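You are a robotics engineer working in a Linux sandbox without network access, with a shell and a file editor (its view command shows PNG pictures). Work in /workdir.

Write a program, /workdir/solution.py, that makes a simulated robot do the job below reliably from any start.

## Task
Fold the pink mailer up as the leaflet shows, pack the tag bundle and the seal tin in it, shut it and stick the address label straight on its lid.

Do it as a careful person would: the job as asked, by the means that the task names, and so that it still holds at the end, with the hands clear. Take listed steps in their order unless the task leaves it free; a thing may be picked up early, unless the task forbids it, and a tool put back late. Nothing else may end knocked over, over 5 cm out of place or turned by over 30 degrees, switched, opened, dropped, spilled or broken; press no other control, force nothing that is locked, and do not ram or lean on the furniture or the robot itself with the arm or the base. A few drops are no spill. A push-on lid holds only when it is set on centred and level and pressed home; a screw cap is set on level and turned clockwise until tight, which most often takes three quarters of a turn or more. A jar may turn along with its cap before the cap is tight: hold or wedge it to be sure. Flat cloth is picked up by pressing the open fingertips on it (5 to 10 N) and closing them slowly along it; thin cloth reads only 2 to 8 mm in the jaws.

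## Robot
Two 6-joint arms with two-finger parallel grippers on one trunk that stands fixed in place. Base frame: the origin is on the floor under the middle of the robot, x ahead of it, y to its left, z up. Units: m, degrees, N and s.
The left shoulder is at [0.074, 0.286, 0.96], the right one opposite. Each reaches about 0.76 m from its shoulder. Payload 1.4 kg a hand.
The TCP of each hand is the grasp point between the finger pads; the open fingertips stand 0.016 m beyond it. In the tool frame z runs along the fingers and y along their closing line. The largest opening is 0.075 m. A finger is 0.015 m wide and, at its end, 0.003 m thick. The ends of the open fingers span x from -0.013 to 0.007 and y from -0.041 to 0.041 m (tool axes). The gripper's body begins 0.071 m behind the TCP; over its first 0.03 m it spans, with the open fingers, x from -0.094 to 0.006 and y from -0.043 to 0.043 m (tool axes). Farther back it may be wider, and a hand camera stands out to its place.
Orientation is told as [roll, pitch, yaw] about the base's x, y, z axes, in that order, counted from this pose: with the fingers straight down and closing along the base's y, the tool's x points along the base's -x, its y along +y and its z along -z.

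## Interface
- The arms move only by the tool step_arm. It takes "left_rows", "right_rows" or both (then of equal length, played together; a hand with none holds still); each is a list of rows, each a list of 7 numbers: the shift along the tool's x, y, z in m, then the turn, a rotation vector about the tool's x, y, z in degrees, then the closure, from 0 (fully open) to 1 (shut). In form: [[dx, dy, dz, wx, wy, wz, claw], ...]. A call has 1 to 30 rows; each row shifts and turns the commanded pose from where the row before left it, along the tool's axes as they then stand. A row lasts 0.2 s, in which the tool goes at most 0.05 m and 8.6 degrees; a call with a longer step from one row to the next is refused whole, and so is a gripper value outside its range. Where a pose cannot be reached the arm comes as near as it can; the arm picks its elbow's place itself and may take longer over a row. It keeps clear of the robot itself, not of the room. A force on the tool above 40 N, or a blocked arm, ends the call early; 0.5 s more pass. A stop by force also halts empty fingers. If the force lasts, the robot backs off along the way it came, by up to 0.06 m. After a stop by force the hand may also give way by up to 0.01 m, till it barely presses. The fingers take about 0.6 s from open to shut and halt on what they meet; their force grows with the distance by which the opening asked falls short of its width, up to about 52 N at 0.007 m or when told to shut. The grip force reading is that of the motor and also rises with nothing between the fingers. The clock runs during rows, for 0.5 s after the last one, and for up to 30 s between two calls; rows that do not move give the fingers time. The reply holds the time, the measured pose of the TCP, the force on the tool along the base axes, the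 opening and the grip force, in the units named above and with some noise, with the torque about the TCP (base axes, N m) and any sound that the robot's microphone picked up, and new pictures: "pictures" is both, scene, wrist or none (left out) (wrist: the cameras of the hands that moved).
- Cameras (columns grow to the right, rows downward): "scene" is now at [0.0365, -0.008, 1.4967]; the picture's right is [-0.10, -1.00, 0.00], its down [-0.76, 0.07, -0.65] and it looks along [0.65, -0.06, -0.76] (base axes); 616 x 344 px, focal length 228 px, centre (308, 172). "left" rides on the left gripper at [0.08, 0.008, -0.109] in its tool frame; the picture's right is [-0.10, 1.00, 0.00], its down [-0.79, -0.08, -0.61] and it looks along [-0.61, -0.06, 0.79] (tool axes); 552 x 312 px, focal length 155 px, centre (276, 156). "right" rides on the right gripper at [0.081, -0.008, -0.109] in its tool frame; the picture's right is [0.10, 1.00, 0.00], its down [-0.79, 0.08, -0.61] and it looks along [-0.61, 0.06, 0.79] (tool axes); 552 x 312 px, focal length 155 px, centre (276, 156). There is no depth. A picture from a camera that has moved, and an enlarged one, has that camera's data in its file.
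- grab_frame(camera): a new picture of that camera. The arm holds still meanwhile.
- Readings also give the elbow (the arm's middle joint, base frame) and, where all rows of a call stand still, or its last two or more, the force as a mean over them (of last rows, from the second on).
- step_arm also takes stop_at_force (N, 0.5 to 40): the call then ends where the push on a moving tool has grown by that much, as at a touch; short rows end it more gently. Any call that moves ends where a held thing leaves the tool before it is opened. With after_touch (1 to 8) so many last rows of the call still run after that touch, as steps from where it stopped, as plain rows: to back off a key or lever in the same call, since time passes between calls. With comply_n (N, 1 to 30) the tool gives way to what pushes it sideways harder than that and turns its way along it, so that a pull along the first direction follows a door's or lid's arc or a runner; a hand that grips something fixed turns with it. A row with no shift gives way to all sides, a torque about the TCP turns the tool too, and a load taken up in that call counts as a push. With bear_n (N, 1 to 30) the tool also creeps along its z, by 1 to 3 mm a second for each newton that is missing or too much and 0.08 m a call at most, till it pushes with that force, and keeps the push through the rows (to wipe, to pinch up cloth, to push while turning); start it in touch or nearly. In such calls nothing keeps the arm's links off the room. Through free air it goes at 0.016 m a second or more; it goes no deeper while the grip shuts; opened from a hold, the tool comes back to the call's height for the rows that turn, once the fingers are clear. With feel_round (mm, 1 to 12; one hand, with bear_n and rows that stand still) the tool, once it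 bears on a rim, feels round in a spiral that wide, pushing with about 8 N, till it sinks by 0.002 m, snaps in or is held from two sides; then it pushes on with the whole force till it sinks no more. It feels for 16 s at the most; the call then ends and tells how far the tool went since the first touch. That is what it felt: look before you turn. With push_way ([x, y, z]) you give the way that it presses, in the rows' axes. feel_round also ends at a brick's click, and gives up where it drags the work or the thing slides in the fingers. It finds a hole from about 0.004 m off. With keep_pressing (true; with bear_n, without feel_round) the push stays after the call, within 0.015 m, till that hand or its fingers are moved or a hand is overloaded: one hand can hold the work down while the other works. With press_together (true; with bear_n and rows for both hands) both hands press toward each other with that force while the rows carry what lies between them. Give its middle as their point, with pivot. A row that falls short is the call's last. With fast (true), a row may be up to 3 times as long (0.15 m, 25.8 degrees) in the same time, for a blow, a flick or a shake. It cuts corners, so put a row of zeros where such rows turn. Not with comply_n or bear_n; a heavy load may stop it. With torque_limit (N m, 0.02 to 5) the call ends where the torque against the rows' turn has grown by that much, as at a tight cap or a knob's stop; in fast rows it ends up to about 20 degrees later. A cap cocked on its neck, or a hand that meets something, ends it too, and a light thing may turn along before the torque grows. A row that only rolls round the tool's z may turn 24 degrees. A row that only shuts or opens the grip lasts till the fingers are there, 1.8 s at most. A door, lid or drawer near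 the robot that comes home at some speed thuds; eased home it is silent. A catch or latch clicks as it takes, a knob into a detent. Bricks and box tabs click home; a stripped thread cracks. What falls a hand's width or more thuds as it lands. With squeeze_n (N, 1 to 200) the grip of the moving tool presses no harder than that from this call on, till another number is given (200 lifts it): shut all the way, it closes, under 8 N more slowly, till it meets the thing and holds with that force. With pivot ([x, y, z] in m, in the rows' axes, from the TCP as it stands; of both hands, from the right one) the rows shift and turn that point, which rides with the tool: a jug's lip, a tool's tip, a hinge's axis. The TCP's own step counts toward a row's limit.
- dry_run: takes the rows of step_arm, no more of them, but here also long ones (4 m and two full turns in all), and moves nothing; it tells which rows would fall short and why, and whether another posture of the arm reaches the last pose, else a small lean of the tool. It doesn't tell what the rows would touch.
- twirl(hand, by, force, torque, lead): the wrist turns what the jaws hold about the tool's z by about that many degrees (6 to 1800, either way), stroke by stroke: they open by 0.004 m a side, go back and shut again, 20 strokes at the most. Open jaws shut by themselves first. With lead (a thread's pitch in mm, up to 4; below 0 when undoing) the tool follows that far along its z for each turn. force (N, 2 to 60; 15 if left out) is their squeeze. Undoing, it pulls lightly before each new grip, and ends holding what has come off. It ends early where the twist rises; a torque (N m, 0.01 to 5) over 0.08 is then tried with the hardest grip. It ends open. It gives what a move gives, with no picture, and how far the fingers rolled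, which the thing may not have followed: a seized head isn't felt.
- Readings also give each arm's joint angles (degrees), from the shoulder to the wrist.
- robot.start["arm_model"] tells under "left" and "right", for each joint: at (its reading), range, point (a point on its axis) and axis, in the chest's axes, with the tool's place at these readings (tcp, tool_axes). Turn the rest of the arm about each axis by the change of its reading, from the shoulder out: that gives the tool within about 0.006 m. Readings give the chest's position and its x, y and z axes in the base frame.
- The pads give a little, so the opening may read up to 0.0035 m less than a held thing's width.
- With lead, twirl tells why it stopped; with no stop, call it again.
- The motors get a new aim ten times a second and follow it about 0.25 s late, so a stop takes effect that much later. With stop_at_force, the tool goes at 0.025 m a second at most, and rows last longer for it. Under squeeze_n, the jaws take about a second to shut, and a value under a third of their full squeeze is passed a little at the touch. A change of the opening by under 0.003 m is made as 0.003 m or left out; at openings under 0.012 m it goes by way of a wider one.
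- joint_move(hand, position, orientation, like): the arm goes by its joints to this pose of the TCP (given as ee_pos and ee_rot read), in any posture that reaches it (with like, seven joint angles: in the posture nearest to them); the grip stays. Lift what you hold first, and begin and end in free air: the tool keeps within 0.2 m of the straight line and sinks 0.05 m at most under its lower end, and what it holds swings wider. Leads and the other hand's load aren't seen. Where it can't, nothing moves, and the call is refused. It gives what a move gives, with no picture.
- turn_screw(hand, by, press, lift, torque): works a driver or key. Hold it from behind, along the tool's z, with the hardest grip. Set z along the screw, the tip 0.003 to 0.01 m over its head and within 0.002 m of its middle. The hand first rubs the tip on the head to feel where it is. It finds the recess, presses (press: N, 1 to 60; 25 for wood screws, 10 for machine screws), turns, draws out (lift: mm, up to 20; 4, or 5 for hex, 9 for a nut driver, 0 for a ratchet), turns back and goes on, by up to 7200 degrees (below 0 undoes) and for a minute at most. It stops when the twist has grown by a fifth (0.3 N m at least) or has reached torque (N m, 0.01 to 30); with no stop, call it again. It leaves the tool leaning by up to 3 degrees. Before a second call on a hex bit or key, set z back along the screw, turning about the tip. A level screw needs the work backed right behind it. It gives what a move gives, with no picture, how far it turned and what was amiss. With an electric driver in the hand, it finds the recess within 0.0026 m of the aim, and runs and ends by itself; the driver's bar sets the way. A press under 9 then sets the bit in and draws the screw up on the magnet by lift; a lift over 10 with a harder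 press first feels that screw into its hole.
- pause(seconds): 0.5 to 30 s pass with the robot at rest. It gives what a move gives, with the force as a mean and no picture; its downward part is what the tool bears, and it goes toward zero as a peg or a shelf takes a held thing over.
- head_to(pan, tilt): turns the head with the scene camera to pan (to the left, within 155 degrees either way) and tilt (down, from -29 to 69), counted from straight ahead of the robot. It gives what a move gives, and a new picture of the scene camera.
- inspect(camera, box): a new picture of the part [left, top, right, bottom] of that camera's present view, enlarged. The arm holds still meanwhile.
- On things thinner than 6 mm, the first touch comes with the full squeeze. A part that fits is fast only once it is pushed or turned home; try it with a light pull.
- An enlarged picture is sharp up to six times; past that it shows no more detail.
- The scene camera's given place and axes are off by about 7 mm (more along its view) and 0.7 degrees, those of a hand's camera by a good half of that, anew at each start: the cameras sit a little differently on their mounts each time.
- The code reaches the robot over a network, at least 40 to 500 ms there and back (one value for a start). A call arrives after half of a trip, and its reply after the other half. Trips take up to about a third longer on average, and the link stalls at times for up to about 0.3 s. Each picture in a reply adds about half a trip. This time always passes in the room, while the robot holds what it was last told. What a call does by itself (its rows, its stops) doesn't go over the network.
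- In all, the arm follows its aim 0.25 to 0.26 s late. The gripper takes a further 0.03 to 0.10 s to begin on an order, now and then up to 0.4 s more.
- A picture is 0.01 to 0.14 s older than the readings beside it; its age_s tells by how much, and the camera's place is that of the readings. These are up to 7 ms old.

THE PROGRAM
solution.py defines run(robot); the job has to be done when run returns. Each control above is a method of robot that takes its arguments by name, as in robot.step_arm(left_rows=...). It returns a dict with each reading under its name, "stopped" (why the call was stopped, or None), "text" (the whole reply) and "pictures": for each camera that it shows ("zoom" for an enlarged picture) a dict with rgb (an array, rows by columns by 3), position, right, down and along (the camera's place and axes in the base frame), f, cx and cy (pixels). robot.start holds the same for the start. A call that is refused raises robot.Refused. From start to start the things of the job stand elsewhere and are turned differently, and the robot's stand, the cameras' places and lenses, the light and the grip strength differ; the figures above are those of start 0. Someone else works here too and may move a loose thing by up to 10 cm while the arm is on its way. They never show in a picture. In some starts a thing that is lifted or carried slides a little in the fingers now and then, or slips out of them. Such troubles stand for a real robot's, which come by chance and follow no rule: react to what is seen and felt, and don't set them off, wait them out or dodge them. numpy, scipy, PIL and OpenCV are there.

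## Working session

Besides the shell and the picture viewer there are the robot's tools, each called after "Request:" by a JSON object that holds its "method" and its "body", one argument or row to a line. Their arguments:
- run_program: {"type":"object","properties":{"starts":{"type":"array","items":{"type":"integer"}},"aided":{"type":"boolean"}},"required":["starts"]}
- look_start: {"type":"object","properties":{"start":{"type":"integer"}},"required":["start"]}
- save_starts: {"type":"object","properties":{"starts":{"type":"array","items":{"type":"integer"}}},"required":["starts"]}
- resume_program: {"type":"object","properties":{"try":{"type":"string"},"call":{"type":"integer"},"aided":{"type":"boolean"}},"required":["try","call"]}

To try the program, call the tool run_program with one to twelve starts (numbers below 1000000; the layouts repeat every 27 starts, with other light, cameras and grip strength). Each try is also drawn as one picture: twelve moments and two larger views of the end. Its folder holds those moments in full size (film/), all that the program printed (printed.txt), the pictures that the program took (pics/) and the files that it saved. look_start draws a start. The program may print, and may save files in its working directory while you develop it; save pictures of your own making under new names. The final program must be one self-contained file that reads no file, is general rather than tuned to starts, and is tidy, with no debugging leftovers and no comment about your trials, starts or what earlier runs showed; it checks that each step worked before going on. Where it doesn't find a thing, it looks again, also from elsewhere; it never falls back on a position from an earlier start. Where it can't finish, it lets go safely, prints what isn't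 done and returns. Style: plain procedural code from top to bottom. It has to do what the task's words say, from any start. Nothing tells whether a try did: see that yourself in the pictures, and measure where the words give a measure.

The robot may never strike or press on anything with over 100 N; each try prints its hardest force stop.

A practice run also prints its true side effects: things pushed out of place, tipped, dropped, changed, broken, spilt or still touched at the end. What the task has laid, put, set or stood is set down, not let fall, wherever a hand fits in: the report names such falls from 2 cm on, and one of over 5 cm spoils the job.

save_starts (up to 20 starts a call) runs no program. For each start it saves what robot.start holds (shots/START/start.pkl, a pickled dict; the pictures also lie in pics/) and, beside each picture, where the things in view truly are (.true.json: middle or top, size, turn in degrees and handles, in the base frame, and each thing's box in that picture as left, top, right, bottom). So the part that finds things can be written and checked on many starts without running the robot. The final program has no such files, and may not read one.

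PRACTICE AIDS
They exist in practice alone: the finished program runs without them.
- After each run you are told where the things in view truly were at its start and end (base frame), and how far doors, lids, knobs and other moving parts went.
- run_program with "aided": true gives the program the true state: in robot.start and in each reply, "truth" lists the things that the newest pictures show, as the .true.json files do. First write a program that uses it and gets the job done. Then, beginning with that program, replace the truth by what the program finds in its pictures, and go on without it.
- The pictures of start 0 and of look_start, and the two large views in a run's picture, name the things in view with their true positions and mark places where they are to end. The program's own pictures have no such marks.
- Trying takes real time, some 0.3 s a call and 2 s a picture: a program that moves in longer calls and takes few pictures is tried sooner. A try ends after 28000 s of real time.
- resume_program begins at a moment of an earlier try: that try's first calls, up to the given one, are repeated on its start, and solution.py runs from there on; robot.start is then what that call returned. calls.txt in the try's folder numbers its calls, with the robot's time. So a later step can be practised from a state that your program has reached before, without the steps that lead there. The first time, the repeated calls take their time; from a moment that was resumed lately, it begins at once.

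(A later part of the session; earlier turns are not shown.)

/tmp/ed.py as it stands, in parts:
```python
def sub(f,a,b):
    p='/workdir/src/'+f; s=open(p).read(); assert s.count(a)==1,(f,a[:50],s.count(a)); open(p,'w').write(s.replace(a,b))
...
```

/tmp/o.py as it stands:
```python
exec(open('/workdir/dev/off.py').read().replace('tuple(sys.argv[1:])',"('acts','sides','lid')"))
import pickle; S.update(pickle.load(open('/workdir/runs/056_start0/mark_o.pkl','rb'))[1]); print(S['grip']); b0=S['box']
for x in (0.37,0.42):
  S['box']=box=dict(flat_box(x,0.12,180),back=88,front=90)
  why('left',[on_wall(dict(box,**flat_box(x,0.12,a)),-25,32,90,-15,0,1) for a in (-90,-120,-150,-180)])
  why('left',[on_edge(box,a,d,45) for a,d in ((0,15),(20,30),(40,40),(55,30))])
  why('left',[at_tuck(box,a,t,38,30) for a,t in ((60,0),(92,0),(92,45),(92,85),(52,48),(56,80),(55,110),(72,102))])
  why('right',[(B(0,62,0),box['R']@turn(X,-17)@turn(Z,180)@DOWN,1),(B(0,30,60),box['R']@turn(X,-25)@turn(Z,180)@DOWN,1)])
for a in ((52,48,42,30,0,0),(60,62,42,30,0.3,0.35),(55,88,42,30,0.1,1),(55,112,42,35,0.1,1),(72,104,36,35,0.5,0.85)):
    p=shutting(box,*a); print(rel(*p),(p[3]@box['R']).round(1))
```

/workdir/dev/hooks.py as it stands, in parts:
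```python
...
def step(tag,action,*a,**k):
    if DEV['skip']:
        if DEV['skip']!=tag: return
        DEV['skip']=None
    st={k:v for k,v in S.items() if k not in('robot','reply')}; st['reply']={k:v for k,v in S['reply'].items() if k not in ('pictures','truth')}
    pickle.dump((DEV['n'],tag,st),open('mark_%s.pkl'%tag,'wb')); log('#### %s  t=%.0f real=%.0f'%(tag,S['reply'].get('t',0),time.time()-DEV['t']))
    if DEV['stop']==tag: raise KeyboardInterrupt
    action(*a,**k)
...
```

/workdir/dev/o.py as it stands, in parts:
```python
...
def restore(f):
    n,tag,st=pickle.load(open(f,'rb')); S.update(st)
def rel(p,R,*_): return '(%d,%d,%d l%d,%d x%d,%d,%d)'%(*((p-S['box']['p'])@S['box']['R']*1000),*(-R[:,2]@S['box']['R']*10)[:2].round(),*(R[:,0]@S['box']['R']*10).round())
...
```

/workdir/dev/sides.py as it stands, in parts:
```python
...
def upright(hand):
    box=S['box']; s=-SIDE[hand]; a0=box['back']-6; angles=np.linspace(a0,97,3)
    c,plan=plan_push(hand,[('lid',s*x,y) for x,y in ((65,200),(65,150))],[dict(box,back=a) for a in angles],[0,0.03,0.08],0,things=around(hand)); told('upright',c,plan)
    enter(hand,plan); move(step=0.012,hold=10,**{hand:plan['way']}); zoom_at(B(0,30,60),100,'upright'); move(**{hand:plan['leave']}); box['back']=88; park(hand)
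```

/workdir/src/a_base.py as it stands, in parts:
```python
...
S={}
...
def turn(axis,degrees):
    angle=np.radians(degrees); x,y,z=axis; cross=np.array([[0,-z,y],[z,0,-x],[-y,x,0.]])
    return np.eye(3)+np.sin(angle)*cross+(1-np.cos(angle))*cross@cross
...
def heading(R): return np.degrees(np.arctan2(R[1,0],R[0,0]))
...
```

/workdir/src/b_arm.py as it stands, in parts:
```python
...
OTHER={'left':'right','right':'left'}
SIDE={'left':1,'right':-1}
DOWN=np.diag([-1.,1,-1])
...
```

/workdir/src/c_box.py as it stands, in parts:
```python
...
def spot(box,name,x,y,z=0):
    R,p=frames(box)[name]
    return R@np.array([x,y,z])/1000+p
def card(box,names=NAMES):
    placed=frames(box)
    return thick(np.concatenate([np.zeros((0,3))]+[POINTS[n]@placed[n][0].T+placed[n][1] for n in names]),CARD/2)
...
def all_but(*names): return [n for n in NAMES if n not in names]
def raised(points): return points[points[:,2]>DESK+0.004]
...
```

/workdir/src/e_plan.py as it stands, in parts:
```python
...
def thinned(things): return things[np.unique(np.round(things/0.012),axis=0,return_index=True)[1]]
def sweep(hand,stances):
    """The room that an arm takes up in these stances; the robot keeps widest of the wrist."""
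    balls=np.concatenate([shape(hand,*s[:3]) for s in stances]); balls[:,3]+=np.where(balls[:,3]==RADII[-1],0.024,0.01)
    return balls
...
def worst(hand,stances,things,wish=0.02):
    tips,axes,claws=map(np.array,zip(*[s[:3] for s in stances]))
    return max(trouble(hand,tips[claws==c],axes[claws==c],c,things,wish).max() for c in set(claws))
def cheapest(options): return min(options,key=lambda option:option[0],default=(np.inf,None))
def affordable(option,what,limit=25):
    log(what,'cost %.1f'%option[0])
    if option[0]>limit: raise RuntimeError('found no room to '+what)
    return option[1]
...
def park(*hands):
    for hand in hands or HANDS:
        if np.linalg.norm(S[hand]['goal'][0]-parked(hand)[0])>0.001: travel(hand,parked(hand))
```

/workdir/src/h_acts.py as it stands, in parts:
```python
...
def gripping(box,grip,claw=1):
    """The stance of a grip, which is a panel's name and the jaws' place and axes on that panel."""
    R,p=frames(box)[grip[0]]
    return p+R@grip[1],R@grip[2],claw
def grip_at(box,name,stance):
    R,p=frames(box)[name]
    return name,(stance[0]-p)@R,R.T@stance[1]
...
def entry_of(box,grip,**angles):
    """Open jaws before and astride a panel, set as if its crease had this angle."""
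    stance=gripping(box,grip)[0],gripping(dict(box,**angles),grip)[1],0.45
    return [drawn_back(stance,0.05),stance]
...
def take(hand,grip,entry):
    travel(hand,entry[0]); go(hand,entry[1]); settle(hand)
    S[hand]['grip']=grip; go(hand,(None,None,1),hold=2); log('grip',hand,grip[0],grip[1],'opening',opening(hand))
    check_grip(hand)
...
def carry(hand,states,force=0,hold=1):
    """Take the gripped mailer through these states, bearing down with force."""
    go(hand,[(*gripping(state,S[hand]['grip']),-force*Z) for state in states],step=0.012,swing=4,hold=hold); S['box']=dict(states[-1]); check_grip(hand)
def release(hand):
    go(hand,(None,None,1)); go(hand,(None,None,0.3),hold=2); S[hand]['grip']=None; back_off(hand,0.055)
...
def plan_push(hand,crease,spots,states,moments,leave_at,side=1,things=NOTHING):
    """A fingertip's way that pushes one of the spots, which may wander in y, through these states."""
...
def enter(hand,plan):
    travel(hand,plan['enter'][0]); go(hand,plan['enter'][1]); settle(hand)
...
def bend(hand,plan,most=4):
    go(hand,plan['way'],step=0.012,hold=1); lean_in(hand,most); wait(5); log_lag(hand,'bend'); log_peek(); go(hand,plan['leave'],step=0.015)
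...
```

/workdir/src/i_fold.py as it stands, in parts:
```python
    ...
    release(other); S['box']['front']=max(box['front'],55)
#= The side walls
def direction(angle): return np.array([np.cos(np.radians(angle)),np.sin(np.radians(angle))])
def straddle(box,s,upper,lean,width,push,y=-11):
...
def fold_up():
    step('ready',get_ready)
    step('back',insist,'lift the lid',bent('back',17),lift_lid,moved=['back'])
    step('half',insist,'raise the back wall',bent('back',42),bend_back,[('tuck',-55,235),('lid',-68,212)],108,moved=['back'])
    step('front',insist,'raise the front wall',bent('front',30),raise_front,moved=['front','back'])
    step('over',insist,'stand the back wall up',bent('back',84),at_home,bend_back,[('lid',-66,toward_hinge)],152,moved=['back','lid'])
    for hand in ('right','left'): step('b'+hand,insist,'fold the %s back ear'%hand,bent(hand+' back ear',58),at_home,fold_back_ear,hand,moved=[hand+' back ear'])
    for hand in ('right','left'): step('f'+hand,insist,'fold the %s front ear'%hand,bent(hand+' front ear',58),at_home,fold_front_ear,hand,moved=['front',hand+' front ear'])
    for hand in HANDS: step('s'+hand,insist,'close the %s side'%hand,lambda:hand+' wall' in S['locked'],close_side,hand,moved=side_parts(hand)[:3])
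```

```bash
cd /workdir; cat src/d_see.py src/e_plan.py; cat dev/o.py dev/ed.py
```

```text
#= Fitting the mailer to a picture
def camera(picture):
    axes=Rotation.from_matrix(np.array([picture['right'],picture['down'],picture['along']]).T).as_matrix()
    return dict(p=np.array(picture['position'],float),R=axes,f=picture['f'],centre=np.array([picture['cx'],picture['cy']])-0.5,rgb=picture['rgb'])
def shifted(cam,change,about):
    """The camera moved by change[:3] and turned by change[3:] about a point."""
    R=rotation(change[3:6])
    return dict(cam,R=R@cam['R'],p=about+R@(cam['p']-about)+change[:3])
def project(cam,points):
    local=(points-cam['p'])@cam['R']
    return cam['centre']+cam['f']*local[...,:2]/np.maximum(local[...,2:],1e-3)
def blur(image,sigma): return cv2.GaussianBlur(image,(0,0),sigma)
def tints(rgb):
    """Red and blue against green, less the cast that shows on the wood, and the brightness."""
    r,g,b=cv2.split(blur(rgb.astype('f4'),0.7)); red,blue,light=(r-g)/(r+g+20),(b-g)/(b+g+20),(r+g+b)/3
    wood=(red-blue>0.28)&(red+blue<0)&(light>55); cast=float(np.median((red+blue)[wood]))/2+0.043 if wood.mean()>0.02 else 0
    return red-cast,blue-cast,light
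def lines(image,floor):
    """Edges as doubled-angle vectors, so that both flanks of a thin line add up."""
    dy,dx=np.gradient(image)
    return np.dstack([dx*dx-dy*dy,2*dx*dy])/(dx*dx+dy*dy+floor**2)[...,None]
def prepared(cam):
    """The camera with its picture sorted into pink card, wood, edges and what the robot hides."""
    red,blue,light=tints(cam['rgb']); magenta=np.clip(red+blue,-0.12,0.16)
    pink=ramp(magenta,0.02,0.08)*ramp(red,0.01,0.05)*ramp(light,15,30)
    wood=ramp(red-blue,0.14,0.24)*ramp(-magenta,-0.02,0.02)*ramp(light,35,55)
    near=cv2.dilate(blur(pink,1),np.ones((7,7)))[...,None]; edges=(lines(np.log(light+15),0.045)+lines(pink,0.15))*near
    robot=cv2.morphologyEx((cam.get('robot',0)*(pink+wood<0.4)).astype('u1'),cv2.MORPH_OPEN,np.ones((3,3)))
    return dict(cam,pink=pink,wood=wood,magenta=magenta,edges=blur(edges,0.8),wide_edges=blur(edges,2)*1.5,worth=(pink-0.25-0.75*wood)*(1-robot),hidden=cv2.dilate(robot,np.ones((7,7))))
def silhouette(placed,cam,shrink=1):
    mask=np.zeros(np.array(cam['rgb'].shape[:2])//shrink,'u1')
    for name,(R,p) in placed.items():
        corners=PANELS[name]['outline']@R.T+p
        if ((corners-cam['p'])@cam['R'][:,2]).min()>0.01: cv2.fillPoly(mask,[np.round(((project(cam,corners)+0.5)/shrink-0.5)*16).astype('i4')],1,shift=4)
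    return mask
def border_points(box,cam):
    """The panels' rotations and shifts, and their borders on the faces toward the camera."""
    R,p=map(np.array,zip(*frames(box).values())); facing=R[:,:,2]*np.sign(np.sum(R[:,:,2]*(cam['p']-p),1))[:,None]
    return R,p,np.einsum('nij,nj->ni',R[OWNER],BORDER)+(p+facing*CARD/2)[OWNER]
def visible_borders(box,cam):
    """The border points that show as edges: indices, pixels, outward normals, length in pixels."""
    R,p,points=border_points(box,cam); eye=np.einsum('kji,kj->ki',R,cam['p']-p)[:,None]; rays=(points-cam['p'])@R
    share=-eye[...,2]/(rays[...,2]+1e-9); hidden=((share>0)&(share<0.9985)&(panel_at(eye+share[...,None]*rays)==np.arange(len(R))[:,None])).any(0)
    uv=project(cam,points); outward=np.einsum('nij,nj->ni',R[OWNER],OUTWARD)
    along=project(cam,points+0.001*np.cross(R[OWNER,:,2],outward))-uv; length=np.linalg.norm(along,axis=1)+1e-9
    normal=along[:,::-1]*[1,-1]/length[:,None]; normal*=np.sign(np.sum(normal*(project(cam,points+0.001*outward)-uv),1))[:,None]
    smooth=(BEYOND>=0)&(np.sum(R[OWNER,:,2]*R[BEYOND,:,2],1)>0.9); height,width=cam['pink'].shape
    inside=(uv>4).all(1)&(uv<[width-5,height-5]).all(1)&((points-cam['p'])@cam['R'][:,2]>0.03)
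    i=np.flatnonzero(inside&~hidden&~smooth); i=i[cam['hidden'][tuple(uv[i,::-1].astype(int).T)]==0]
    return i,uv[i],normal[i],length[i]*np.where(BEYOND[i]<0,6,3)
def edge_strength(edges,uv,normal):
    pixel=np.round(uv).astype(int); found=edges[np.clip(pixel[...,1],0,len(edges)-1),np.clip(pixel[...,0],0,edges.shape[1]-1)]
    return found[...,0]*(normal[...,0]**2-normal[...,1]**2)+found[...,1]*2*normal[...,0]*normal[...,1]
def likeness(box,cam):
    """How well a state of the mailer explains the picture's pink area and edges."""
    _,uv,normal,length=visible_borders(box,cam); cell=tuple((uv[:,::-1]/2).astype(int).T)
    # Borders that fall on one another share the edge that they lie on.
    crowd=np.zeros(np.array(cam['pink'].shape)//2,'f4'); np.add.at(crowd,cell,length); length=length/np.maximum(1,blur(crowd,1.6)[cell]*2)
    return length@(np.minimum(edge_strength(cam['wide_edges'],uv,normal),0.7)-0.22)+0.12*cv2.sumElems(silhouette(frames(box),cam)*cam['worth'])[0]
def matches(box,cam,reach,inner):
    """For each visible border point, the nearest edge of the picture across it."""
    i,uv,normal,_=visible_borders(box,cam); mask=silhouette(frames(box),cam).astype('f4'); steps=np.arange(-reach-4,reach+4.1,0.5)
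    outline=(sample(mask,uv+2.5*normal)<0.1)&(sample(mask,uv+5*normal)<0.1)&(sample(mask,uv-2.5*normal)>0.9)
    path=uv[:,None]+steps[:,None]*normal[:,None]; magenta,pink,wood=(sample(cam[k],path) for k in ('magenta','pink','wood'))
    drop=(magenta[:,6:-10]-magenta[:,10:-6])/0.15*pink[:,2:-14]*(1-pink[:,14:-2])*(0.5*inner+wood[:,14:-2])
    strength=np.where(outline[:,None],drop,0.6*inner*edge_strength(cam['edges'],path[:,8:-8],normal[:,None]))
    steps=steps[8:-8]; peak=np.argmax(strength*(1-0.4*(steps/reach)**2),1); weight=np.maximum(strength,0)**2*(np.abs(steps-steps[peak,None])<1.6)
    offset=weight@steps/(weight.sum(1)+1e-9); good=strength.max(1)>0.25
    return dict(i=i[good],uv=(uv+offset[:,None]*normal)[good],normal=normal[good],weight=np.where(outline,1,0.4)[good],tried=int((outline|inner).sum()))
def fit(make,x,spread,reaches,inner=False):
    """Refine the numbers x, from which make() builds a mailer and a camera, on the edges."""
    x=np.array(x,float); spread=np.array(spread,float); first=x.copy(); identity=np.eye(len(x))
    def errors(x,found):
        box,cam=make(x)
        return np.sum((project(cam,border_points(box,cam)[2][found['i']])-found['uv'])*found['normal'],1)
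    for reach in reaches:
        found=matches(*make(x),reach,inner); error=errors(x,found); change=np.zeros(len(x))
        slopes=np.array([(errors(x+0.01*step,found)-error)/0.01 for step in np.diag(spread)]).T
        for scale in np.maximum(reach/np.array([2,4,8]),[1.2,1,0.8]):
            weight=found['weight']/(1+((error+slopes@change)/scale)**2)**2/max(scale,1.5)**2; certainty=slopes.T@(slopes*weight[:,None])+identity
            change=-np.linalg.solve(certainty,slopes.T@(weight*error)+(x-first)/spread)
        x=x+change*spread
    agreeing=int(np.sum(np.abs(error+slopes@change)<1.5))
    return x,dict(agreeing=agreeing,share=agreeing/max(found['tried'],1),doubt=np.sqrt(np.diag(np.linalg.inv(certainty)))*spread)
def slid(box,x,y,yaw): return dict(box,p=box['p']+[x,y,0],R=turn(Z,yaw)@box['R'])
def best_places(box,cam,reach,yaws):
    """For each turn of the mailer, the shift within reach at which its silhouette fits best."""
    worth=cv2.resize(cam['worth'],None,fx=0.25,fy=0.25,interpolation=cv2.INTER_AREA); middle=box['p']+0.03*Z
    per_metre=(project(cam,middle+0.01*np.array([X,Y]))-project(cam,middle))/0.01/4; pad=int(reach*np.abs(per_metre).max())+1
    padded=np.pad(worth,pad); shifts=np.dstack(np.meshgrid(*[np.arange(-pad,pad+1)]*2))@np.linalg.inv(per_metre); far=np.linalg.norm(shifts,axis=2)>reach; found=[]
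    for yaw in yaws:
        mask=silhouette(frames(slid(box,0,0,yaw)),cam,4).astype('f4'); score=cv2.matchTemplate(padded,mask,cv2.TM_CCORR)-1e6*far
        found.append((score.max(),slid(box,*shifts.reshape(-1,2)[score.argmax()],yaw)))
    return [state for _,state in sorted(found,key=lambda f:-f[0])]
def scanned(box,cam,name,angles,merit,onward=None):
    """The best angle for one crease; the onward crease may bend back to make up for it."""
    states=[dict(box,**{name:angle}) for angle in [box[name],*angles]]
    if onward: states+=[dict(box,**{name:box[name]+step,onward:box[onward]-share*step}) for step in (-30,-24,-18,-12,-6,6,12,18) for share in (0.7,1,1.3)]
    return max(states,key=merit)
def refined(box,cam,spreads,reaches):
    def make(x): return dict(tipped(slid(box,*x[:3]),x[3]),**dict(zip(CREASES,x[4:]))),cam
    x,quality=fit(make,[0,0,0,0]+[box[n] for n in CREASES],spreads,reaches,True)
    return make(x)[0],quality
def estimate(guesses,cam,moved,tilt=0.01):
    """The state of the mailer in a picture. The creases that were moved may have any angle."""
    guess=guesses[0]; free=sorted((n for n in CREASES if n not in S['locked'] and (n in moved or guess[n] or not n.endswith(('rim','lining')))),key=lambda n:n not in moved)
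    spreads=[0.02,0.02,5,tilt]+[6 if n in moved else 3 if n in free else 0.01 for n in CREASES]; onward={'back':'lid','lid':'tuck'}; results=[]
    def merit(box): return likeness(box,cam)-sum((0.1 if n in moved else 0.3 if guess[n] else 0.6)*abs(box[n]-guess[n])+max(0,-box[n]-3) for n in free)
    def improved(box,names,step):
        for name in names:
            angles=np.arange(-12,126,step) if name in moved else box[name]+step*np.array([-4,-3,-2,-1,1,2,3,4])
            box=scanned(box,cam,name,angles,merit,onward.get(name) if box[name]>10 else None)
        box=max([box]+best_places(box,cam,0.02,(-6,-3,0,3,6))[:2],key=merit)
        return refined(box,cam,spreads,(8,5,3))
    rough=[improved(box,[n for n in free if n in moved or guess[n]>12],6) for box in guesses+best_places(guess,cam,0.04,range(-18,19,3))[:1]]
    box,quality=max(rough,key=lambda option:merit(option[0]))
    for step in (6,3): box,quality=improved(box,free,step)
    return dict(box,**{n:0 for n in free if abs(box[n])<7}),quality
#= Keeping clear
# The hand in tool axes from the fingertip: a wedge of fingers, a block, and balls behind it.
FINGER=np.array([(x,3+0.3*d,-d) for d in (0,15,35,60,85) for x in (6,0.5-0.49*d,-5-0.98*d)])/1000
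BODY=np.array([(x,y,-d) for x in (6,-27,-60,-94) for y in (-43,0,43) for d in (87,117)])/1000
BALLS=np.array([(-44,0,-130),(-44,0,-160),(85,0,-133),(50,0,-150),(15,0,-155),(-44,0,-182)])/1000
RADII=np.array([33,36,25,16,18]+[40]*8)/1000
WEDGE=np.array([(1,0,0,6),(-1,0,0.98,5),(0,1,0.3,3),(0,-1,0.3,3),(0,0,1,0),(0,0,-1,87)])/[1,1,1,1000]
CORNERS=np.array([(x,y,0) for x in (-5,6) for y in (-3,3)])/1000
NOTHING=np.zeros((0,4))
def carried(points,tip,R): return tip[...,None,:]+points@np.swapaxes(R,-1,-2)
def arm_balls(hand,tip,R):
    q=np.radians(joints(hand,tip,R)); upper,_,pitch=np.moveaxis(np.cumsum(q[...,1:4],-1),-1,0)[...,None]
    out=np.stack([np.cos(q[...,0]),np.sin(q[...,0]),0*q[...,0]],-1); near=carried(BALLS,tip,R); centre=near[...,-1,:]
    elbow=shoulder(hand)+out*(0.02+0.264*np.sin(upper))+Z*0.264*np.cos(upper); wrist=centre-0.074*(out*np.cos(pitch)-Z*np.sin(pitch))
    motor=centre+0.045*(out*np.sin(pitch)+Z*np.cos(pitch))
    return thick(np.concatenate([near,motor[...,None,:],np.linspace(wrist,elbow,6,axis=-2)],-2),RADII)
def shape(hand,tip,R,claw):
    finger=FINGER+[0,0.0375*(1-claw),0]
    return np.concatenate([thick(carried(np.r_[finger,finger*[1,-1,1],BODY],tip,R)),arm_balls(hand,tip,R)],-2)
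def gap(hand,tip,R,claw,things,fingers=True):
    """The distance from the hand and forearm, in one or many poses, to the nearest thing."""
    x,y,z=np.moveaxis((things[:,:3]-tip[...,None,:])@R*1000,-1,0); y=np.abs(y); beside=y-37.5*(1-claw)
    near=np.max([x-6,-94-x,y-43,z+87,-117-z],0)
    if fingers: near=np.minimum(near,np.max([x-6,(0.98*z-5-x)/1.4,-beside,(beside-3+0.3*z)/1.04,z,-z-87],0))
    balls=arm_balls(hand,tip,R); apart=cdist(balls[...,:3].reshape(-1,3),things[:,:3]).reshape(*balls.shape[:-1],-1)
    return (np.minimum(near/1000,(apart-RADII[:,None]).min(-2))-things[:,3]).min(-1,initial=1)
def headroom(hand,tip,R,claw):
    """The distance to the robot's own mounting plate, and of all but the fingertips to the desk."""
    balls=shape(hand,tip,R,claw); x,_,z,radius=np.moveaxis(balls,-1,0); at_tip=np.linalg.norm(balls[...,:3]-tip[...,None,:],axis=-1)<0.065
    ahead,above=x-0.164,np.abs(z-0.825)-0.05; plate=np.hypot(np.maximum(ahead,0),np.maximum(above,0))+np.minimum(np.maximum(ahead,above),0)-radius
    return np.minimum((z-radius+at_tip).min(-1)-DESK+0.012*(tip[...,2]<DESK),plate.min(-1))
def thinned(things): return things[np.unique(np.round(things/0.012),axis=0,return_index=True)[1]]
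def sweep(hand,stances):
    """The room that an arm takes up in these stances; the robot keeps widest of the wrist."""
    balls=np.concatenate([shape(hand,*s[:3]) for s in stances]); balls[:,3]+=np.where(balls[:,3]==RADII[-1],0.024,0.01)
    return balls
def around(hand):
    """The other hand and the things on the desk."""
    other=OTHER[hand]
    return np.r_[sweep(other,[(*S[other]['goal'],S[other]['claw'])]),S['room']]
def shortfall(value,wish): return np.maximum(0,1-value/wish)**2*10
def trouble(hand,tip,R,claw,things,wish=0.02):
    """What a stance costs: nothing if it is well within reach and clear of all."""
    return shortfall(reachable(hand,tip,R),12)+3*shortfall(headroom(hand,tip,R,claw),0.02)+shortfall(gap(hand,tip,R,claw,things),wish)
def worst(hand,stances,things,wish=0.02):
    tips,axes,claws=map(np.array,zip(*[s[:3] for s in stances]))
    return max(trouble(hand,tips[claws==c],axes[claws==c],c,things,wish).max() for c in set(claws))
def cheapest(options): return min(options,key=lambda option:option[0],default=(np.inf,None))
def affordable(option,what,limit=25):
    log(what,'cost %.1f'%option[0])
    if option[0]>limit: raise RuntimeError('found no room to '+what)
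    return option[1]
def leanings(tilts,rolls):
    """Tool axes that lean from straight down by these angles, to all sides and rolled all round."""
    sides=[(tilt,side) for tilt in tilts for side in np.linspace(0,360,max(1,round(tilt*0.45)),endpoint=False)]
    return np.array([rotation(tilt*turn(Z,side)[:,0])@turn(Z,roll)@DOWN for tilt,side in sides for roll in np.arange(rolls)*360/rolls])
STANCES=leanings((0,13,26,39,52,65,75),18)
def route(hand,tip,R,claw,margin):
    """Stances that lead by the joints to this one, keeping the margin except where an end lies closer."""
    things=np.r_[card(S['box']),around(hand)]; first,last=joints(hand,*S[hand]['goal']),joints(hand,tip,R); chance=np.random.default_rng(0)
    def room(q):
        pose=tip_pose(hand,q)
        return min(gap(hand,*pose,claw,things),headroom(hand,*pose,claw),pose[0][2]-DESK)
    def apart(a,b): return np.abs((b-a)*[1,1,1,0.5,0.4,0.25]).max()
    ends=[(q,room(q)) for q in (first,last)]
    def clear(q,k): return room(q)>min(margin,*(near+0.002*(1-k/400)*apart(q,end) for end,near in ends))-0.004-k*2e-5
    def free(way,k):
        steps=np.concatenate([np.linspace(a,b,int(apart(a,b)/2.5)+3)[1:-1] for a,b in zip(way,way[1:])])
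        return all(clear(q,k) for q in chance.permutation(steps))
    if free([first,last],0): return [(tip,R,claw)]
    for k in range(450):
        scatter=0.6+k/250; shares=([0.5],[0.05,0.95],[0.2],[0.8],[0.2,0.8])[k%5]
        stops=[np.clip(first+share*(last-first)+scatter*chance.normal([0,-8,-8,10,0,0],[12,10,12,15,12,10]),LOW+3,HIGH-3) for share in shares]
        if all(clear(q,k) and reachable(hand,*tip_pose(hand,q))>2 for q in stops) and free([first,*stops,last],k):
            log_if(k>100,'route',k)
            return [(*tip_pose(hand,q),claw) for q in stops]+[(tip,R,claw)]
    raise RuntimeError('found no free way for the %s hand'%hand)
def go(hand,way,**options): move({hand:way},**options)
def travel(hand,stance,margin=0.025): go(hand,route(hand,*stance[:3],margin),by_joints=True)
def drawn_back(stance,distance): return stance[0]-distance*stance[1][:,2],*stance[1:3]
def lifted_by(stance,height,claw=None): return stance[0]+height*Z,stance[1],claw or stance[2]
def back_off(hand,distance=0.045):
    stance=(*S[hand]['goal'],None); go(hand,[stance,drawn_back(stance,distance)])
def parked(hand): return np.array([0.27,0.48*SIDE[hand],1.0]),turn(Z,25*SIDE[hand])@turn(Y,-10)@DOWN,1
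def park(*hands):
    for hand in hands or HANDS:
        if np.linalg.norm(S[hand]['goal'][0]-parked(hand)[0])>0.001: travel(hand,parked(hand))
import sys,time,pickle,glob,json,os
from PIL import Image
for p in sorted(glob.glob('/workdir/src/*.py')): exec(compile(open(p).read(),p,'exec'))
np.set_printoptions(precision=3,suppress=True,linewidth=190)
log=print
def mark(*a): pass
def draw(box,cam,k=1):
    im=cv2.resize(np.ascontiguousarray(cam['rgb']),None,fx=k,fy=k,interpolation=cv2.INTER_CUBIC)
    for u in visible_borders(box,cam)[1]: cv2.circle(im,tuple(np.round((u+0.5)*k-0.5).astype(int)),1,(0,255,0),-1)
    return im
def sheet(ims,cols,path='/tmp/m.png',scale=1):
    ims=list(ims); ims+=[ims[0]*0]*(-len(ims)%cols); im=np.vstack([np.hstack(ims[k:k+cols]) for k in range(0,len(ims),cols)]); Image.fromarray(cv2.resize(im,None,fx=scale,fy=scale,interpolation=cv2.INTER_AREA)).save(path)
def why(hand,way,things=None):
    print('  reach',[int(reachable(hand,*p[:2])) for p in way]); print('  head',[int(1000*headroom(hand,*p[:3])) for p in way])
    if things is not None: print('  gap',[int(1000*gap(hand,*p[:3],things[k] if isinstance(things,list) else things)) for k,p in enumerate(way)])
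    k=np.argmin([reachable(hand,*p[:2]) for p in way]); print('  worst q',k,joints(hand,way[k][0]-way[k][1]@TIP,way[k][1]))
def log_if(*a): pass
def restore(f):
    n,tag,st=pickle.load(open(f,'rb')); S.update(st)
def rel(p,R,*_): return '(%d,%d,%d l%d,%d x%d,%d,%d)'%(*((p-S['box']['p'])@S['box']['R']*1000),*(-R[:,2]@S['box']['R']*10)[:2].round(),*(R[:,0]@S['box']['R']*10).round())
def pic(f):
    j=json.load(open(f[:-4]+'.json')); j['rgb']=np.array(Image.open(f).convert('RGB')); return camera(j)
def sub(f,a,b):
    p='/workdir/src/'+f; s=open(p).read(); assert s.count(a)==1,(f,a[:50],s.count(a)); open(p,'w').write(s.replace(a,b))
def redef(f,name,text):
    import re
    p='/workdir/src/'+f; s=open(p).read(); m=re.search(r'^def %s\(.*?(?=^\S|\Z)'%name,s,re.S|re.M); assert m,name
    open(p,'w').write(s[:m.start()]+text.lstrip('\n')+s[m.end():])
```

```bash
cd /workdir; cat > /tmp/e.py <<'E'
exec(open('/workdir/dev/ed.py').read())
sub('d_see.py',"+max(0,-box[n]-3) for n in free)","+max(0,min(0,guess[n])-box[n]-3) for n in free)")
sub('d_see.py',"angles=np.arange(-12,126,step) if","angles=np.arange(min(0,guess[name])-12,126,step) if")
sub('d_see.py',"if n in moved or guess[n]>12]","if n in moved or abs(guess[n])>12]")
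sub('i_fold.py',"#= The side walls\n",'''def plan_ear_grip(hand,upright,things):
    """A grip on a back ear by which the back wall can be kept upright."""
    name=hand+' back ear'; box=S['box']; near=np.r_[raised(card(box,all_but(name))),S['room']]; things=thinned(things); options=[]
    for lean,roll in [(lean,roll) for lean in (25,32,39,46,53) for roll in (90,-90)]:
        grip=grip_at(upright,name,(spot(upright,name,-112*SIDE[hand],84),upright['R']@turn(X,lean)@turn(Z,roll)@DOWN))
        options.append((2*worst(hand,entry_of(box,grip,back=84),near,0.018)+worst(hand,[gripping(upright,grip)],things)+lean/60,grip))
    return cheapest(options)
def lean_lid_back():
    """Bend the lid away from the tray, so that its wings cannot catch the rising sides."""
    box=S['box']; upright=dict(box,back=90); states=[dict(upright,lid=angle) for angle in np.linspace(box['lid']+8,-54,5)]; options=[]
    for hand,other in OTHER.items():
        cost,grip=plan_ear_grip(other,upright,np.r_[raised(card(states[0],all_but(other+' back ear'))),S['room']])
        spots=[('lid',-SIDE[hand]*x,y) for y in (205,180) for x in (55,25)]
        more,plan=plan_push(hand,'lid',spots,states,[0,0.1,0.16,0.16,0.16],1,-1,sweep(other,[gripping(upright,grip)])); options.append((cost+more,(hand,other,grip,plan)))
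    hand,other,grip,plan=affordable(cheapest(options),'lean the lid back',40)
    take(other,grip,entry_of(box,grip,back=84)); carry(other,[upright],5); carry(other,[upright],14)
    enter(hand,plan); bend(hand,plan,1.5); S['box'].update(back=86,lid=-22); park(hand); release(other)
#= The side walls
''')
sub('i_fold.py',"    for hand in ('right','left'): step('f'+hand","    step('lean',insist,'lean the lid back',lambda:S['box']['lid']<-9,at_home,lean_lid_back,moved=['back','lid'])\n    for hand in ('right','left'): step('f'+hand")
E
python3 /tmp/e.py; cat > /tmp/t.py <<'E'
exec(open('/workdir/dev/o.py').read())
for f in sorted(glob.glob('runs/09[02]_start*/mark_fright.pkl')):
    restore(f); box=S['box']; upright=dict(box,back=90); states=[dict(upright,lid=angle) for angle in np.linspace(box['lid']+8,-54,5)]
    print(f[5:16],(box['p']*1000).round(),round(heading(box['R'])),end=' '); t=time.time()
    for hand,other in OTHER.items():
        cost,grip=plan_ear_grip(other,upright,np.r_[raised(card(states[0],all_but(other+' back ear'))),S['room']])
        spots=[('lid',-SIDE[hand]*x,y) for y in (205,180) for x in (55,25)]
        try: more,plan=plan_push(hand,'lid',spots,states,[0,0.1,0.16,0.16,0.16],1,-1,sweep(other,[gripping(upright,grip)]))
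        except RuntimeError: more=99
        print(other,'%.1f %.1f'%(cost,more),rel(*gripping(upright,grip)),end=' ')
    print('%.1f'%(time.time()-t))
E
python3 /tmp/t.py
```

```text
090_start1/ [387. 173. 751.] -81 right 4.4 0.1 (82,27,28 l0,-7 x0,-7,-7) left 6.8 0.2 (-85,27,28 l0,-7 x0,-7,-7) 4.0
090_start10 [406. 194. 751.] -77 right 7.0 0.1 (86,27,28 l0,-7 x0,-7,-7) left 12.2 0.2 (-82,27,28 l0,-8 x0,-6,-8) 4.3
090_start2/ [409. 131. 751.] -79 right 4.4 0.1 (85,27,28 l0,-7 x0,-7,-7) left 6.1 0.2 (-82,27,28 l0,-7 x0,-7,-7) 4.0
090_start3/ [409. 144. 751.] -80 right 4.4 0.1 (81,27,28 l0,-7 x0,-7,-7) left 5.9 0.2 (-84,27,28 l0,-7 x0,-7,-7) 4.3
090_start5/ [424. 132. 751.] -79 right 4.5 0.1 (86,27,28 l0,-7 x0,-7,-7) left 6.9 0.2 (-83,27,28 l0,-7 x0,-7,-7) 3.1
090_start6/ [438. 220. 751.] -87 right 4.4 0.1 (82,27,28 l0,-7 x0,-7,-7) left 6.8 0.2 (-86,27,28 l0,-7 x0,-7,-7) 2.7
090_start7/ [400. 218. 751.] -86 right 4.4 0.1 (84,27,28 l0,-7 x0,-7,-7) left 7.4 0.1 (-84,27,28 l0,-7 x0,-7,-7) 3.3
090_start8/ [410. 203. 751.] -86 right 4.4 0.1 (84,27,28 l0,-7 x0,-7,-7) left 6.2 0.1 (-85,27,28 l0,-7 x0,-7,-7) 3.5
092_start13 [406. 135. 751.] -77 right 13.0 0.2 (87,27,28 l0,-7 x0,-7,-7) left 14.4 0.2 (-81,27,28 l0,-7 x0,-7,-7) 3.9
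092_start15 [395. 179. 751.] -76 right 4.4 0.1 (85,27,28 l0,-7 x0,-7,-7) left 6.2 0.1 (-83,27,28 l0,-7 x0,-7,-7) 3.5
092_start17 [402. 136. 751.] -75 right 4.4 0.1 (85,27,28 l0,-7 x0,-7,-7) left 6.7 0.2 (-83,27,28 l0,-7 x0,-7,-7) 4.7
092_start2/ [405. 132. 751.] -79 right 4.4 0.1 (86,27,28 l0,-7 x0,-7,-7) left 6.1 0.2 (-83,27,28 l0,-7 x0,-7,-7) 3.8
092_start4/ [418. 217. 751.] -72 right 5.1 0.1 (92,29,28 l0,-7 x0,-7,-7) left 5.9 0.3 (-77,28,28 l0,-7 x0,-7,-7) 2.8
```

```bash
cd /workdir; cat src/j_pack.py src/k_shut.py
```

```text
#= Packing
# Each of the goods: its width and length, the height of what is seen of it, and its x in the mailer.
GOODS={'tag bundle':(0.042,0.076,0.009,-35),'seal tin':(0.05,0.05,0.017,26)}
def is_inside(point): return (np.abs((point-S['box']['p'])@S['box']['R'])[:2]<[0.075,0.05]).all()
def ground(point):
    """The height of the board, the mailer's base or the desk at a place."""
    return BOARD_TOP if on_board(point) else DESK+CARD*is_inside(point)
def sight(name,cam,centre,half):
    """Find one of the goods in a picture, from which the label is blacked out."""
    rgb=np.array(cam['rgb']); corners=placed(S['label'],block((-33,33),(-45,45),[0])); looks='packed '+name if is_inside(centre) and 'tag' in name else name
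    if ((corners-cam['p'])@cam['R'][:,2]).min()>0.03: cv2.fillConvexPoly(rgb,cv2.convexHull(project(cam,corners).astype('i4')),0)
    for reach in (half,0.02):
        thing=locate(looks,dict(cam,rgb=rgb),np.r_[centre[:2],ground(centre)+GOODS[name][2]],reach); centre=thing['p']
    log_sight(name,cam,thing)
    return dict(thing,p=np.r_[centre[:2],ground(centre)])
def note_label(cam,half):
    label=locate('label',cam,S['label']['p'],half); log_sight('address label',cam,label)
    if label['score']>1: place_feeder(label)
    return label['score']>1
def overlook(wanted):
    """Look down on the board from the right hand, until the wanted thing has been seen."""
    note_label(snapshot(S['label']['p'],0.16),0.11); board=placed(S['label'],np.array([0,-0.06,-0.05]))
    for stance in viewpoints('right',board,3,14):
        travel('right',stance,0.04); cam=seen_by('right'); seen={'label':note_label(cam,0.03)}
        for name in GOODS:
            if name in S['packed']: continue
            thing=sight(name,cam,board,0.2); seen[name]=thing['score']>0.6
            if seen[name]: S['goods'][name]=thing
        if seen['label'] and seen[wanted]: return True
def seek(name):
    if overlook(name): return
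    park(); thing=S['goods'][name]=sight(name,snapshot(),np.array([0.48,-0.1,DESK]),0.3)
    if thing['score']<0.6: raise RuntimeError('cannot find the '+name)
def goods_balls(name,thing):
    outline=np.pad(LOOKS[name][1][0][2],((0,0),(0,1)))
    return thinned(thick(placed(thing,np.linspace(outline,np.roll(outline,1,0),7).reshape(-1,3))+0.012*Z,0.003))
def besides(name): return np.concatenate([goods_balls(*good) for good in S['goods'].items() if good[0]!=name]+[raised(card(S['box'])),S['room']])
def graspings(hand,name,thing,claw,shift):
    """Stances that take a thing by its width, this far along its length, and what they cost."""
    oblong=LOOKS[name][0]>1; yaws=[a+b for a in (0,180) for b in range(-16,17,8)] if oblong else range(0,360,15)
    choices=np.array([(yaw,slope,lean) for yaw in yaws for slope in (-10,-5,0,5,10) for lean in np.arange(-52.5,53,7.5)])
    axes=thing['R']@Rotation.from_euler('ZXY',choices,degrees=True).as_matrix()@DOWN; along=thing['R'][:,0]*np.sign(np.cos(np.radians(choices[:,:1])))
    tips=thing['p']+shift*along+0.003*axes[:,:,2]*[1,1,0]+(0.0015-(fingertips(claw)@axes[:,2].T).min(0))[:,None]*Z
    cost=(choices[:,1]/6)**2+(choices[:,2]/60)**2+oblong*(wrapped(choices[:,0],180)/15)**2+shortfall(-axes[:,2]@unit([-0.5,0,0.87]),0.7)
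    fine=reachable(hand,tips,axes)>1; tips,axes,cost=tips[fine],axes[fine],cost[fine]; things=thinned(besides(name)); things=things[np.linalg.norm(things[:,:3]-thing['p'],axis=1)<0.35]
    if fine.any(): cost+=np.max([trouble(hand,tips+up*Z,axes,claw,things,0.013) for up in (0,0.03,0.08)],0)
    return tips,axes,cost
def berth(name):
    """Where the thing is to lie in the mailer: at its usual x, or else where there is room."""
    width,_,_,usual=GOODS[name]; taken=np.concatenate([NOTHING]+[goods_balls(other,S['goods'][other]) for other in S['packed']])
    places=[spot(S['box'],'base',x,-2,0.75) for x in [side*(usual+more) for more in range(0,23,3) for side in (1,-1)]]
    return max(places,key=lambda place:min(cdist([place[:2]],taken[:,:2]).min(initial=1),width/2+0.009))
def plan_packing(name,places):
    """For the thing at each of these places: the hand and stances that pack it, nearly level."""
    width,length,*_=GOODS[name]; box=S['box']; options=[[] for _ in places]; claw=closure(width+0.016); goal=dict(p=berth(name),R=box['R']@turn(Z,90))
    for hand,shift in [(hand,shift) for hand in HANDS for shift in ((-0.016,0,0.016) if length>width else (0,))]:
        ends=graspings(hand,name,goal,closure(width+0.007),shift)
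        for thing,found in zip(places,options):
            picks=graspings(hand,name,thing,claw,shift); slant=cdist(picks[1][:,2],ends[1][:,2]); cost=2*picks[2][:,None]+ends[2]+(slant*length/0.01)**2+abs(shift)*60
            if not cost.size: continue
            i,j=np.unravel_index(cost.argmin(),cost.shape); placing=ends[0][j]+slant[i,j]*(length/2+abs(shift))*Z,ends[1][j]
            found.append((cost[i,j],(hand,(picks[0][i],picks[1][i],claw),grip_at(box,'base',placing))))
    return [cheapest(found) for found in options]
def plan_slide(name):
    """The hand and stances that drag the thing by its top to where it is easier to take."""
    thing=S['goods'][name]; things=thinned(besides(name)); low=things[things[:,2]<BOARD_TOP+0.03]; places=[]; options=[]; label=S['label']; x,y,_=(thing['p']-label['p'])@label['R']
    for across,along in [(side*across,along) for side in (-1,1) for across,along in ((0.06,0),(0.06,-0.03),(0.135,0),(0.135,0.05),(0.135,0.1))]:
        end=placed(label,np.array([across,y+along,0])); end[2]=ground(end); corner=placed(label,np.array([across,min(y,y+along),0]))*[1,1,0]+thing['p']*Z
        path=np.r_[np.linspace(thing['p'],corner,4),np.linspace(corner,end,3)[1:]]; swept=np.concatenate([goods_balls(name,dict(thing,p=p)) for p in path[1:]])
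        if cdist(swept[:,:3],low[:,:3]).min()>0.018 and inside_edge(end)>0.07: places.append(dict(thing,p=end,path=path))
    axes=STANCES[STANCES[:,2,2]<-0.55]; lowest=(CORNERS@axes[:,2].T).min(0)[:,None]*Z
    for place,(later,_) in zip(places,plan_packing(name,places)):
        for hand in HANDS:
            tips=place['path'][:,None]+0.017*Z-lowest; fine=(reachable(hand,tips,axes)>1).all(0)
            if not fine.any(): continue
            cost=np.max([trouble(hand,row[fine],axes[fine],1,things,0.016) for row in (*tips,tips[0]+0.04*Z)],0)+1+axes[fine,2,2]; k=cost.argmin()
            options.append((2*cost[k]+later+30*np.linalg.norm(place['p']-thing['p']),(hand,[(tip,axes[fine][k],1) for tip in tips[:,fine][:,k]])))
    return cheapest(options)
def hover_over(hand,name,stance):
    """Bring the hand over a thing; how far that lies from where it was taken to be, if near."""
    park(OTHER[hand]); travel(hand,lifted_by(stance,0.055)); settle(hand,2); cam=seen_by(hand)
    before=S['goods'][name]; thing=sight(name,cam,before['p'],0.12); off=thing['p']-before['p']
    if thing['score']<0.5: raise RuntimeError('lost sight of the '+name)
    S['goods'][name]=thing
    if np.linalg.norm(off)<0.015 and abs(wrapped(heading(thing['R'])-heading(before['R']),180))<10: return off
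def slide(name,hand,way):
    park(OTHER[hand]); hold(hand,way[0],4,0.012); follow(hand,[(*stance,-4*Z) for stance in way[1:]+way[-1:]*3],4); log_lag(hand,'slide'); log_peek()
    go(hand,[lifted_by(way[-1],height) for height in (0.005,0.06)])
def check_load(hand,name):
    log('load',name,opening(hand))
    if opening(hand)<0.004: S[hand]['load']=None
    if not -0.012<opening(hand)-GOODS[name][0]<0.008: raise RuntimeError('the %s is not in the jaws'%name)
def pack(name):
    for other in list(S['packed']): is_packed(other)
    seek(name)
    for _ in range(5):
        plan=plan_packing(name,[S['goods'][name]])[0]; other=plan_slide(name) if plan[0]>13 else (np.inf,None); log('direct %.1f slide %.1f'%(plan[0],other[0]))
        if other[0]+3<plan[0]: slide(name,*affordable(other,'slide the '+name,60)); seek(name); continue
        hand,(tip,R,claw),placing=affordable(plan,'pack the '+name,40); off=hover_over(hand,name,(tip,R,claw))
        if off is not None: break
    else: raise RuntimeError('the %s could not be lined up'%name)
    picking=(tip+R[:,1]*(off@R[:,1])*[1,1,0],R,claw); ajar=closure(GOODS[name][0]+0.007)
    go(hand,lifted_by(picking,0.025)); settle(hand); go(hand,picking,step=0.008,hold=1); log_lag(hand,'pick')
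    S[hand]['load']=picking; go(hand,(None,None,1),hold=8,squeeze_n=25); check_load(hand,name); log_peek()
    go(hand,lifted_by(picking,0.08,1),step=0.015); check_load(hand,name); check_mailer()
    placing=gripping(S['box'],placing); travel(hand,lifted_by(placing,0.09),0.05); go(hand,lifted_by(placing,0.07)); settle(hand,2); check_load(hand,name)
    go(hand,[placing,(*placing,-2*Z)],step=0.01,hold=1); log_lag(hand,'place'); log_peek()
    if lag(hand)[2]<-0.019: raise RuntimeError('the %s met something'%name)
    go(hand,(None,None,ajar),hold=3); S[hand]['load']=None
    go(hand,lifted_by(placing,0.08,ajar),step=0.015,squeeze_n=200)
def is_packed(name):
    box=S['box']; thing=sight(name,snapshot(box['p'],0.12),box['p'],0.06)
    if thing['score']>0.55 and is_inside(thing['p']): S['goods'][name]=thing; S['packed'].add(name)
    return name in S['packed']
def pack_up():
    for name in GOODS: step(name[:3],insist,'pack the '+name,lambda:is_packed(name),at_home,pack,name)
#= Shutting the lid
def fold_wing(hand):
    box=S['box']; s=-SIDE[hand]; name=hand+' wing'; other=OTHER[hand]; spots=[(name,s*114,158),(name,s*111,152)]; top=143+8*(box[name]>60)
    things=np.r_[taken_by(hand,plan_fold(hand,box,name,spots,top)[1]),raised(card(box,branch('lid')))]
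    grip=affordable(cheapest([plan_grip(other,[-s*20,-s*35],[box],things,(0,15,25,35)),plan_side_grip(other,[box],things)]),'hold the mailer',45)
    plan=affordable(plan_fold(hand,box,name,spots,top,sweep(other,[gripping(box,grip)])),'fold the '+name)
    grip_wall(other,grip); carry(other,[box],14); enter(hand,plan); bend(hand,plan); S['box'][name]=92; park(hand); release(other)
def across(box,lean):
    """Tool axes that close across the lid's creases, leaning toward the front by this angle."""
    return box['R']@turn(X,lean)@turn(Z,180)@DOWN
def on_edge(box,lid,tuck,depth,lean,side):
    """The flank of a finger against the tuck flap's free edge, depth mm from the fingertip."""
    R=across(box,lean)
    return spot(dict(box,lid=lid,tuck=tuck),'tuck',0,277.3)+R@[2,side*(3+0.3*depth),depth]/1000,R,1
def on_tuck(box,lid,tuck,lean,force):
    """The fingertips pushing on the tuck flap's outer face."""
    state=dict(box,lid=lid,tuck=tuck); R=across(box,lean); normal=frames(state)['tuck'][0][:,2]
    return spot(state,'tuck',0,258)-normal*((normal@R@CORNERS.T).max()+CARD/2),R,1,force*normal
def lowering(box):
    """The left hand's way that takes the lid down from where it stands."""
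    way=[on_edge(box,lid,box['tuck'],depth,45,-1) for lid,depth in ((0,15),(10,25),(20,32),(40,40),(55,35)) if lid>box['lid']-10]
    return way+[on_tuck(box,65,box['tuck'],35,0),on_tuck(box,78,0,30,1),on_tuck(box,92,0,30,1)]
def crease_lid():
    """Push the lid down, hold it there, and bend the tuck flap over the front wall."""
    box=S['box']; way=lowering(box); hover('left',way[0],0.02); go('left',way,step=0.008,hold=2); log_lag('left','lid'); log_peek()
    if lag('left')[2]<-0.02: go('left',[stance[:3] for stance in way[::-1]]); raise RuntimeError('the lid met something')
    box.update(lid=92,tuck=0); hold('right',(spot(box,'base',0,15,60),across(box,-25),1),12)
    go('left',[on_tuck(box,92,tuck,30,4) for tuck in (5,25,45,65,88)],step=0.008,hold=2); lean_in('left'); wait(5); log_peek()
    go('left',[on_tuck(box,92,tuck,30,0) for tuck in (65,45,25)]); back_off('left',0.09); back_off('right',0.08); box.update(lid=55,tuck=31)
def stop_behind():
    """Set the right hand down behind the back wall, so that the mailer cannot slide or tip."""
    box=S['box']; R=across(box,-17); near,far=(spot(box,'base',0,y,1) for y in (55,70))
    hover('right',(far,R,1)); go('right',[(far,R,1),(near,R,1)]+[(near,R,1,-force*Z) for force in (3,6,10)],step=0.005)
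def curling(box):
    stations=((60,50,-20),(58,75,-10),(52,105,10),(45,135,28)); first=on_edge(box,box['lid'],box['tuck'],15,np.interp(box['tuck'],[31,75],[-25,-10]),1)
    return [first]+[(*on_edge(box,lid,tuck,15,lean,1),box['R']@[0,3,-0.6]) for lid,tuck,lean in stations if tuck>box['tuck']+10]
def curl_tuck():
    """Push the tuck flap's edge toward the lid's hinge, until its crease is well set."""
    box=S['box']; way=curling(box); tip,R,_=way[0]; ahead=box['R'][:,1]
    travel('left',(tip-0.018*ahead+0.01*Z,R,1)); go('left',(tip-0.006*ahead,R,1)); settle('left'); stop_behind()
    go('left',way[1:],step=0.008,hold=2); log_lag('left','curl'); log_peek(); wait(5)
    go('left',[on_edge(box,55,tuck,15,15,1) for tuck in (100,65,50)]); back_off('left'); back_off('right',0.08); box.update(lid=55,tuck=70)
def tuck_point(lid,tuck,along): return 56*direction(0)+[0,58.5]+109.6*direction(lid+90)+along*direction(lid+tuck+90)+direction(lid+tuck)
def astride(box,lid,lower,push,before=32):
    """Open jaws with one fingertip on the lid, so far before its end, and the other at this (y, z) in mm."""
    upper=[56,58.5]+(109.6-before)*direction(lid+90)+direction(lid); span=upper-lower
    return spot(box,'base',0,*(upper+lower)/2),across(box,np.degrees(np.arctan2(span[1],span[0]))),closure(np.linalg.norm(span)/1000),box['R']@[0,*push]
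def tucking(box):
    """The jaws close on the lid's end to keep the tuck flap bent, take it down and press it home."""
    stations=((box['lid']-3,box['tuck'],36,18,(0,0)),(48,95,40,24,(1.5,0)),(47,121,40,35,(2.5,0)),(54,121,40,36,(2.5,-0.5)),(62,118,37,36,(2,-1)),(70,107,28,32,(1.5,-1)))
    way=[astride(box,lid,tuck_point(lid,tuck,along),push,before) for lid,tuck,along,before,push in stations]
    return way+[astride(box,lid,np.array([-70,z]),(0,-force)) for lid,z,force in ((74,63,1),(82,48,2),(90,38,4),(90,38,10))]
def tuck_in():
    box=S['box']; way=tucking(box); travel('left',drawn_back(way[0],0.04)); go('left',way[0]); settle('left'); stop_behind()
    for stance in way[1:]: go('left',stance,step=0.006,hold=1); log_lag('left','tuck'); log_peek()
    back_off('left',0.07); back_off('right',0.08); S['maybe']=[dict(box)]; box.update(lid=90,tuck=89)
def shut_lid():
    if S['box']['tuck']<58: curl_tuck(); park(); look('lid','tuck')
    tuck_in()
def shut_up():
    for hand in HANDS: step('w'+hand,insist,'fold the %s wing'%hand,bent(hand+' wing',84),at_home,fold_wing,hand,moved=[hand+' wing','lid'])
    step('turn',bring_to,station(0.39,0.13,176),0.02,8)
    step('lid',insist,'crease the lid',bent('tuck',18),crease_lid,moved=['lid','tuck'])
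    step('curl',insist,'tuck the lid in',bent('lid',83),shut_lid,moved=['lid','tuck'])
```

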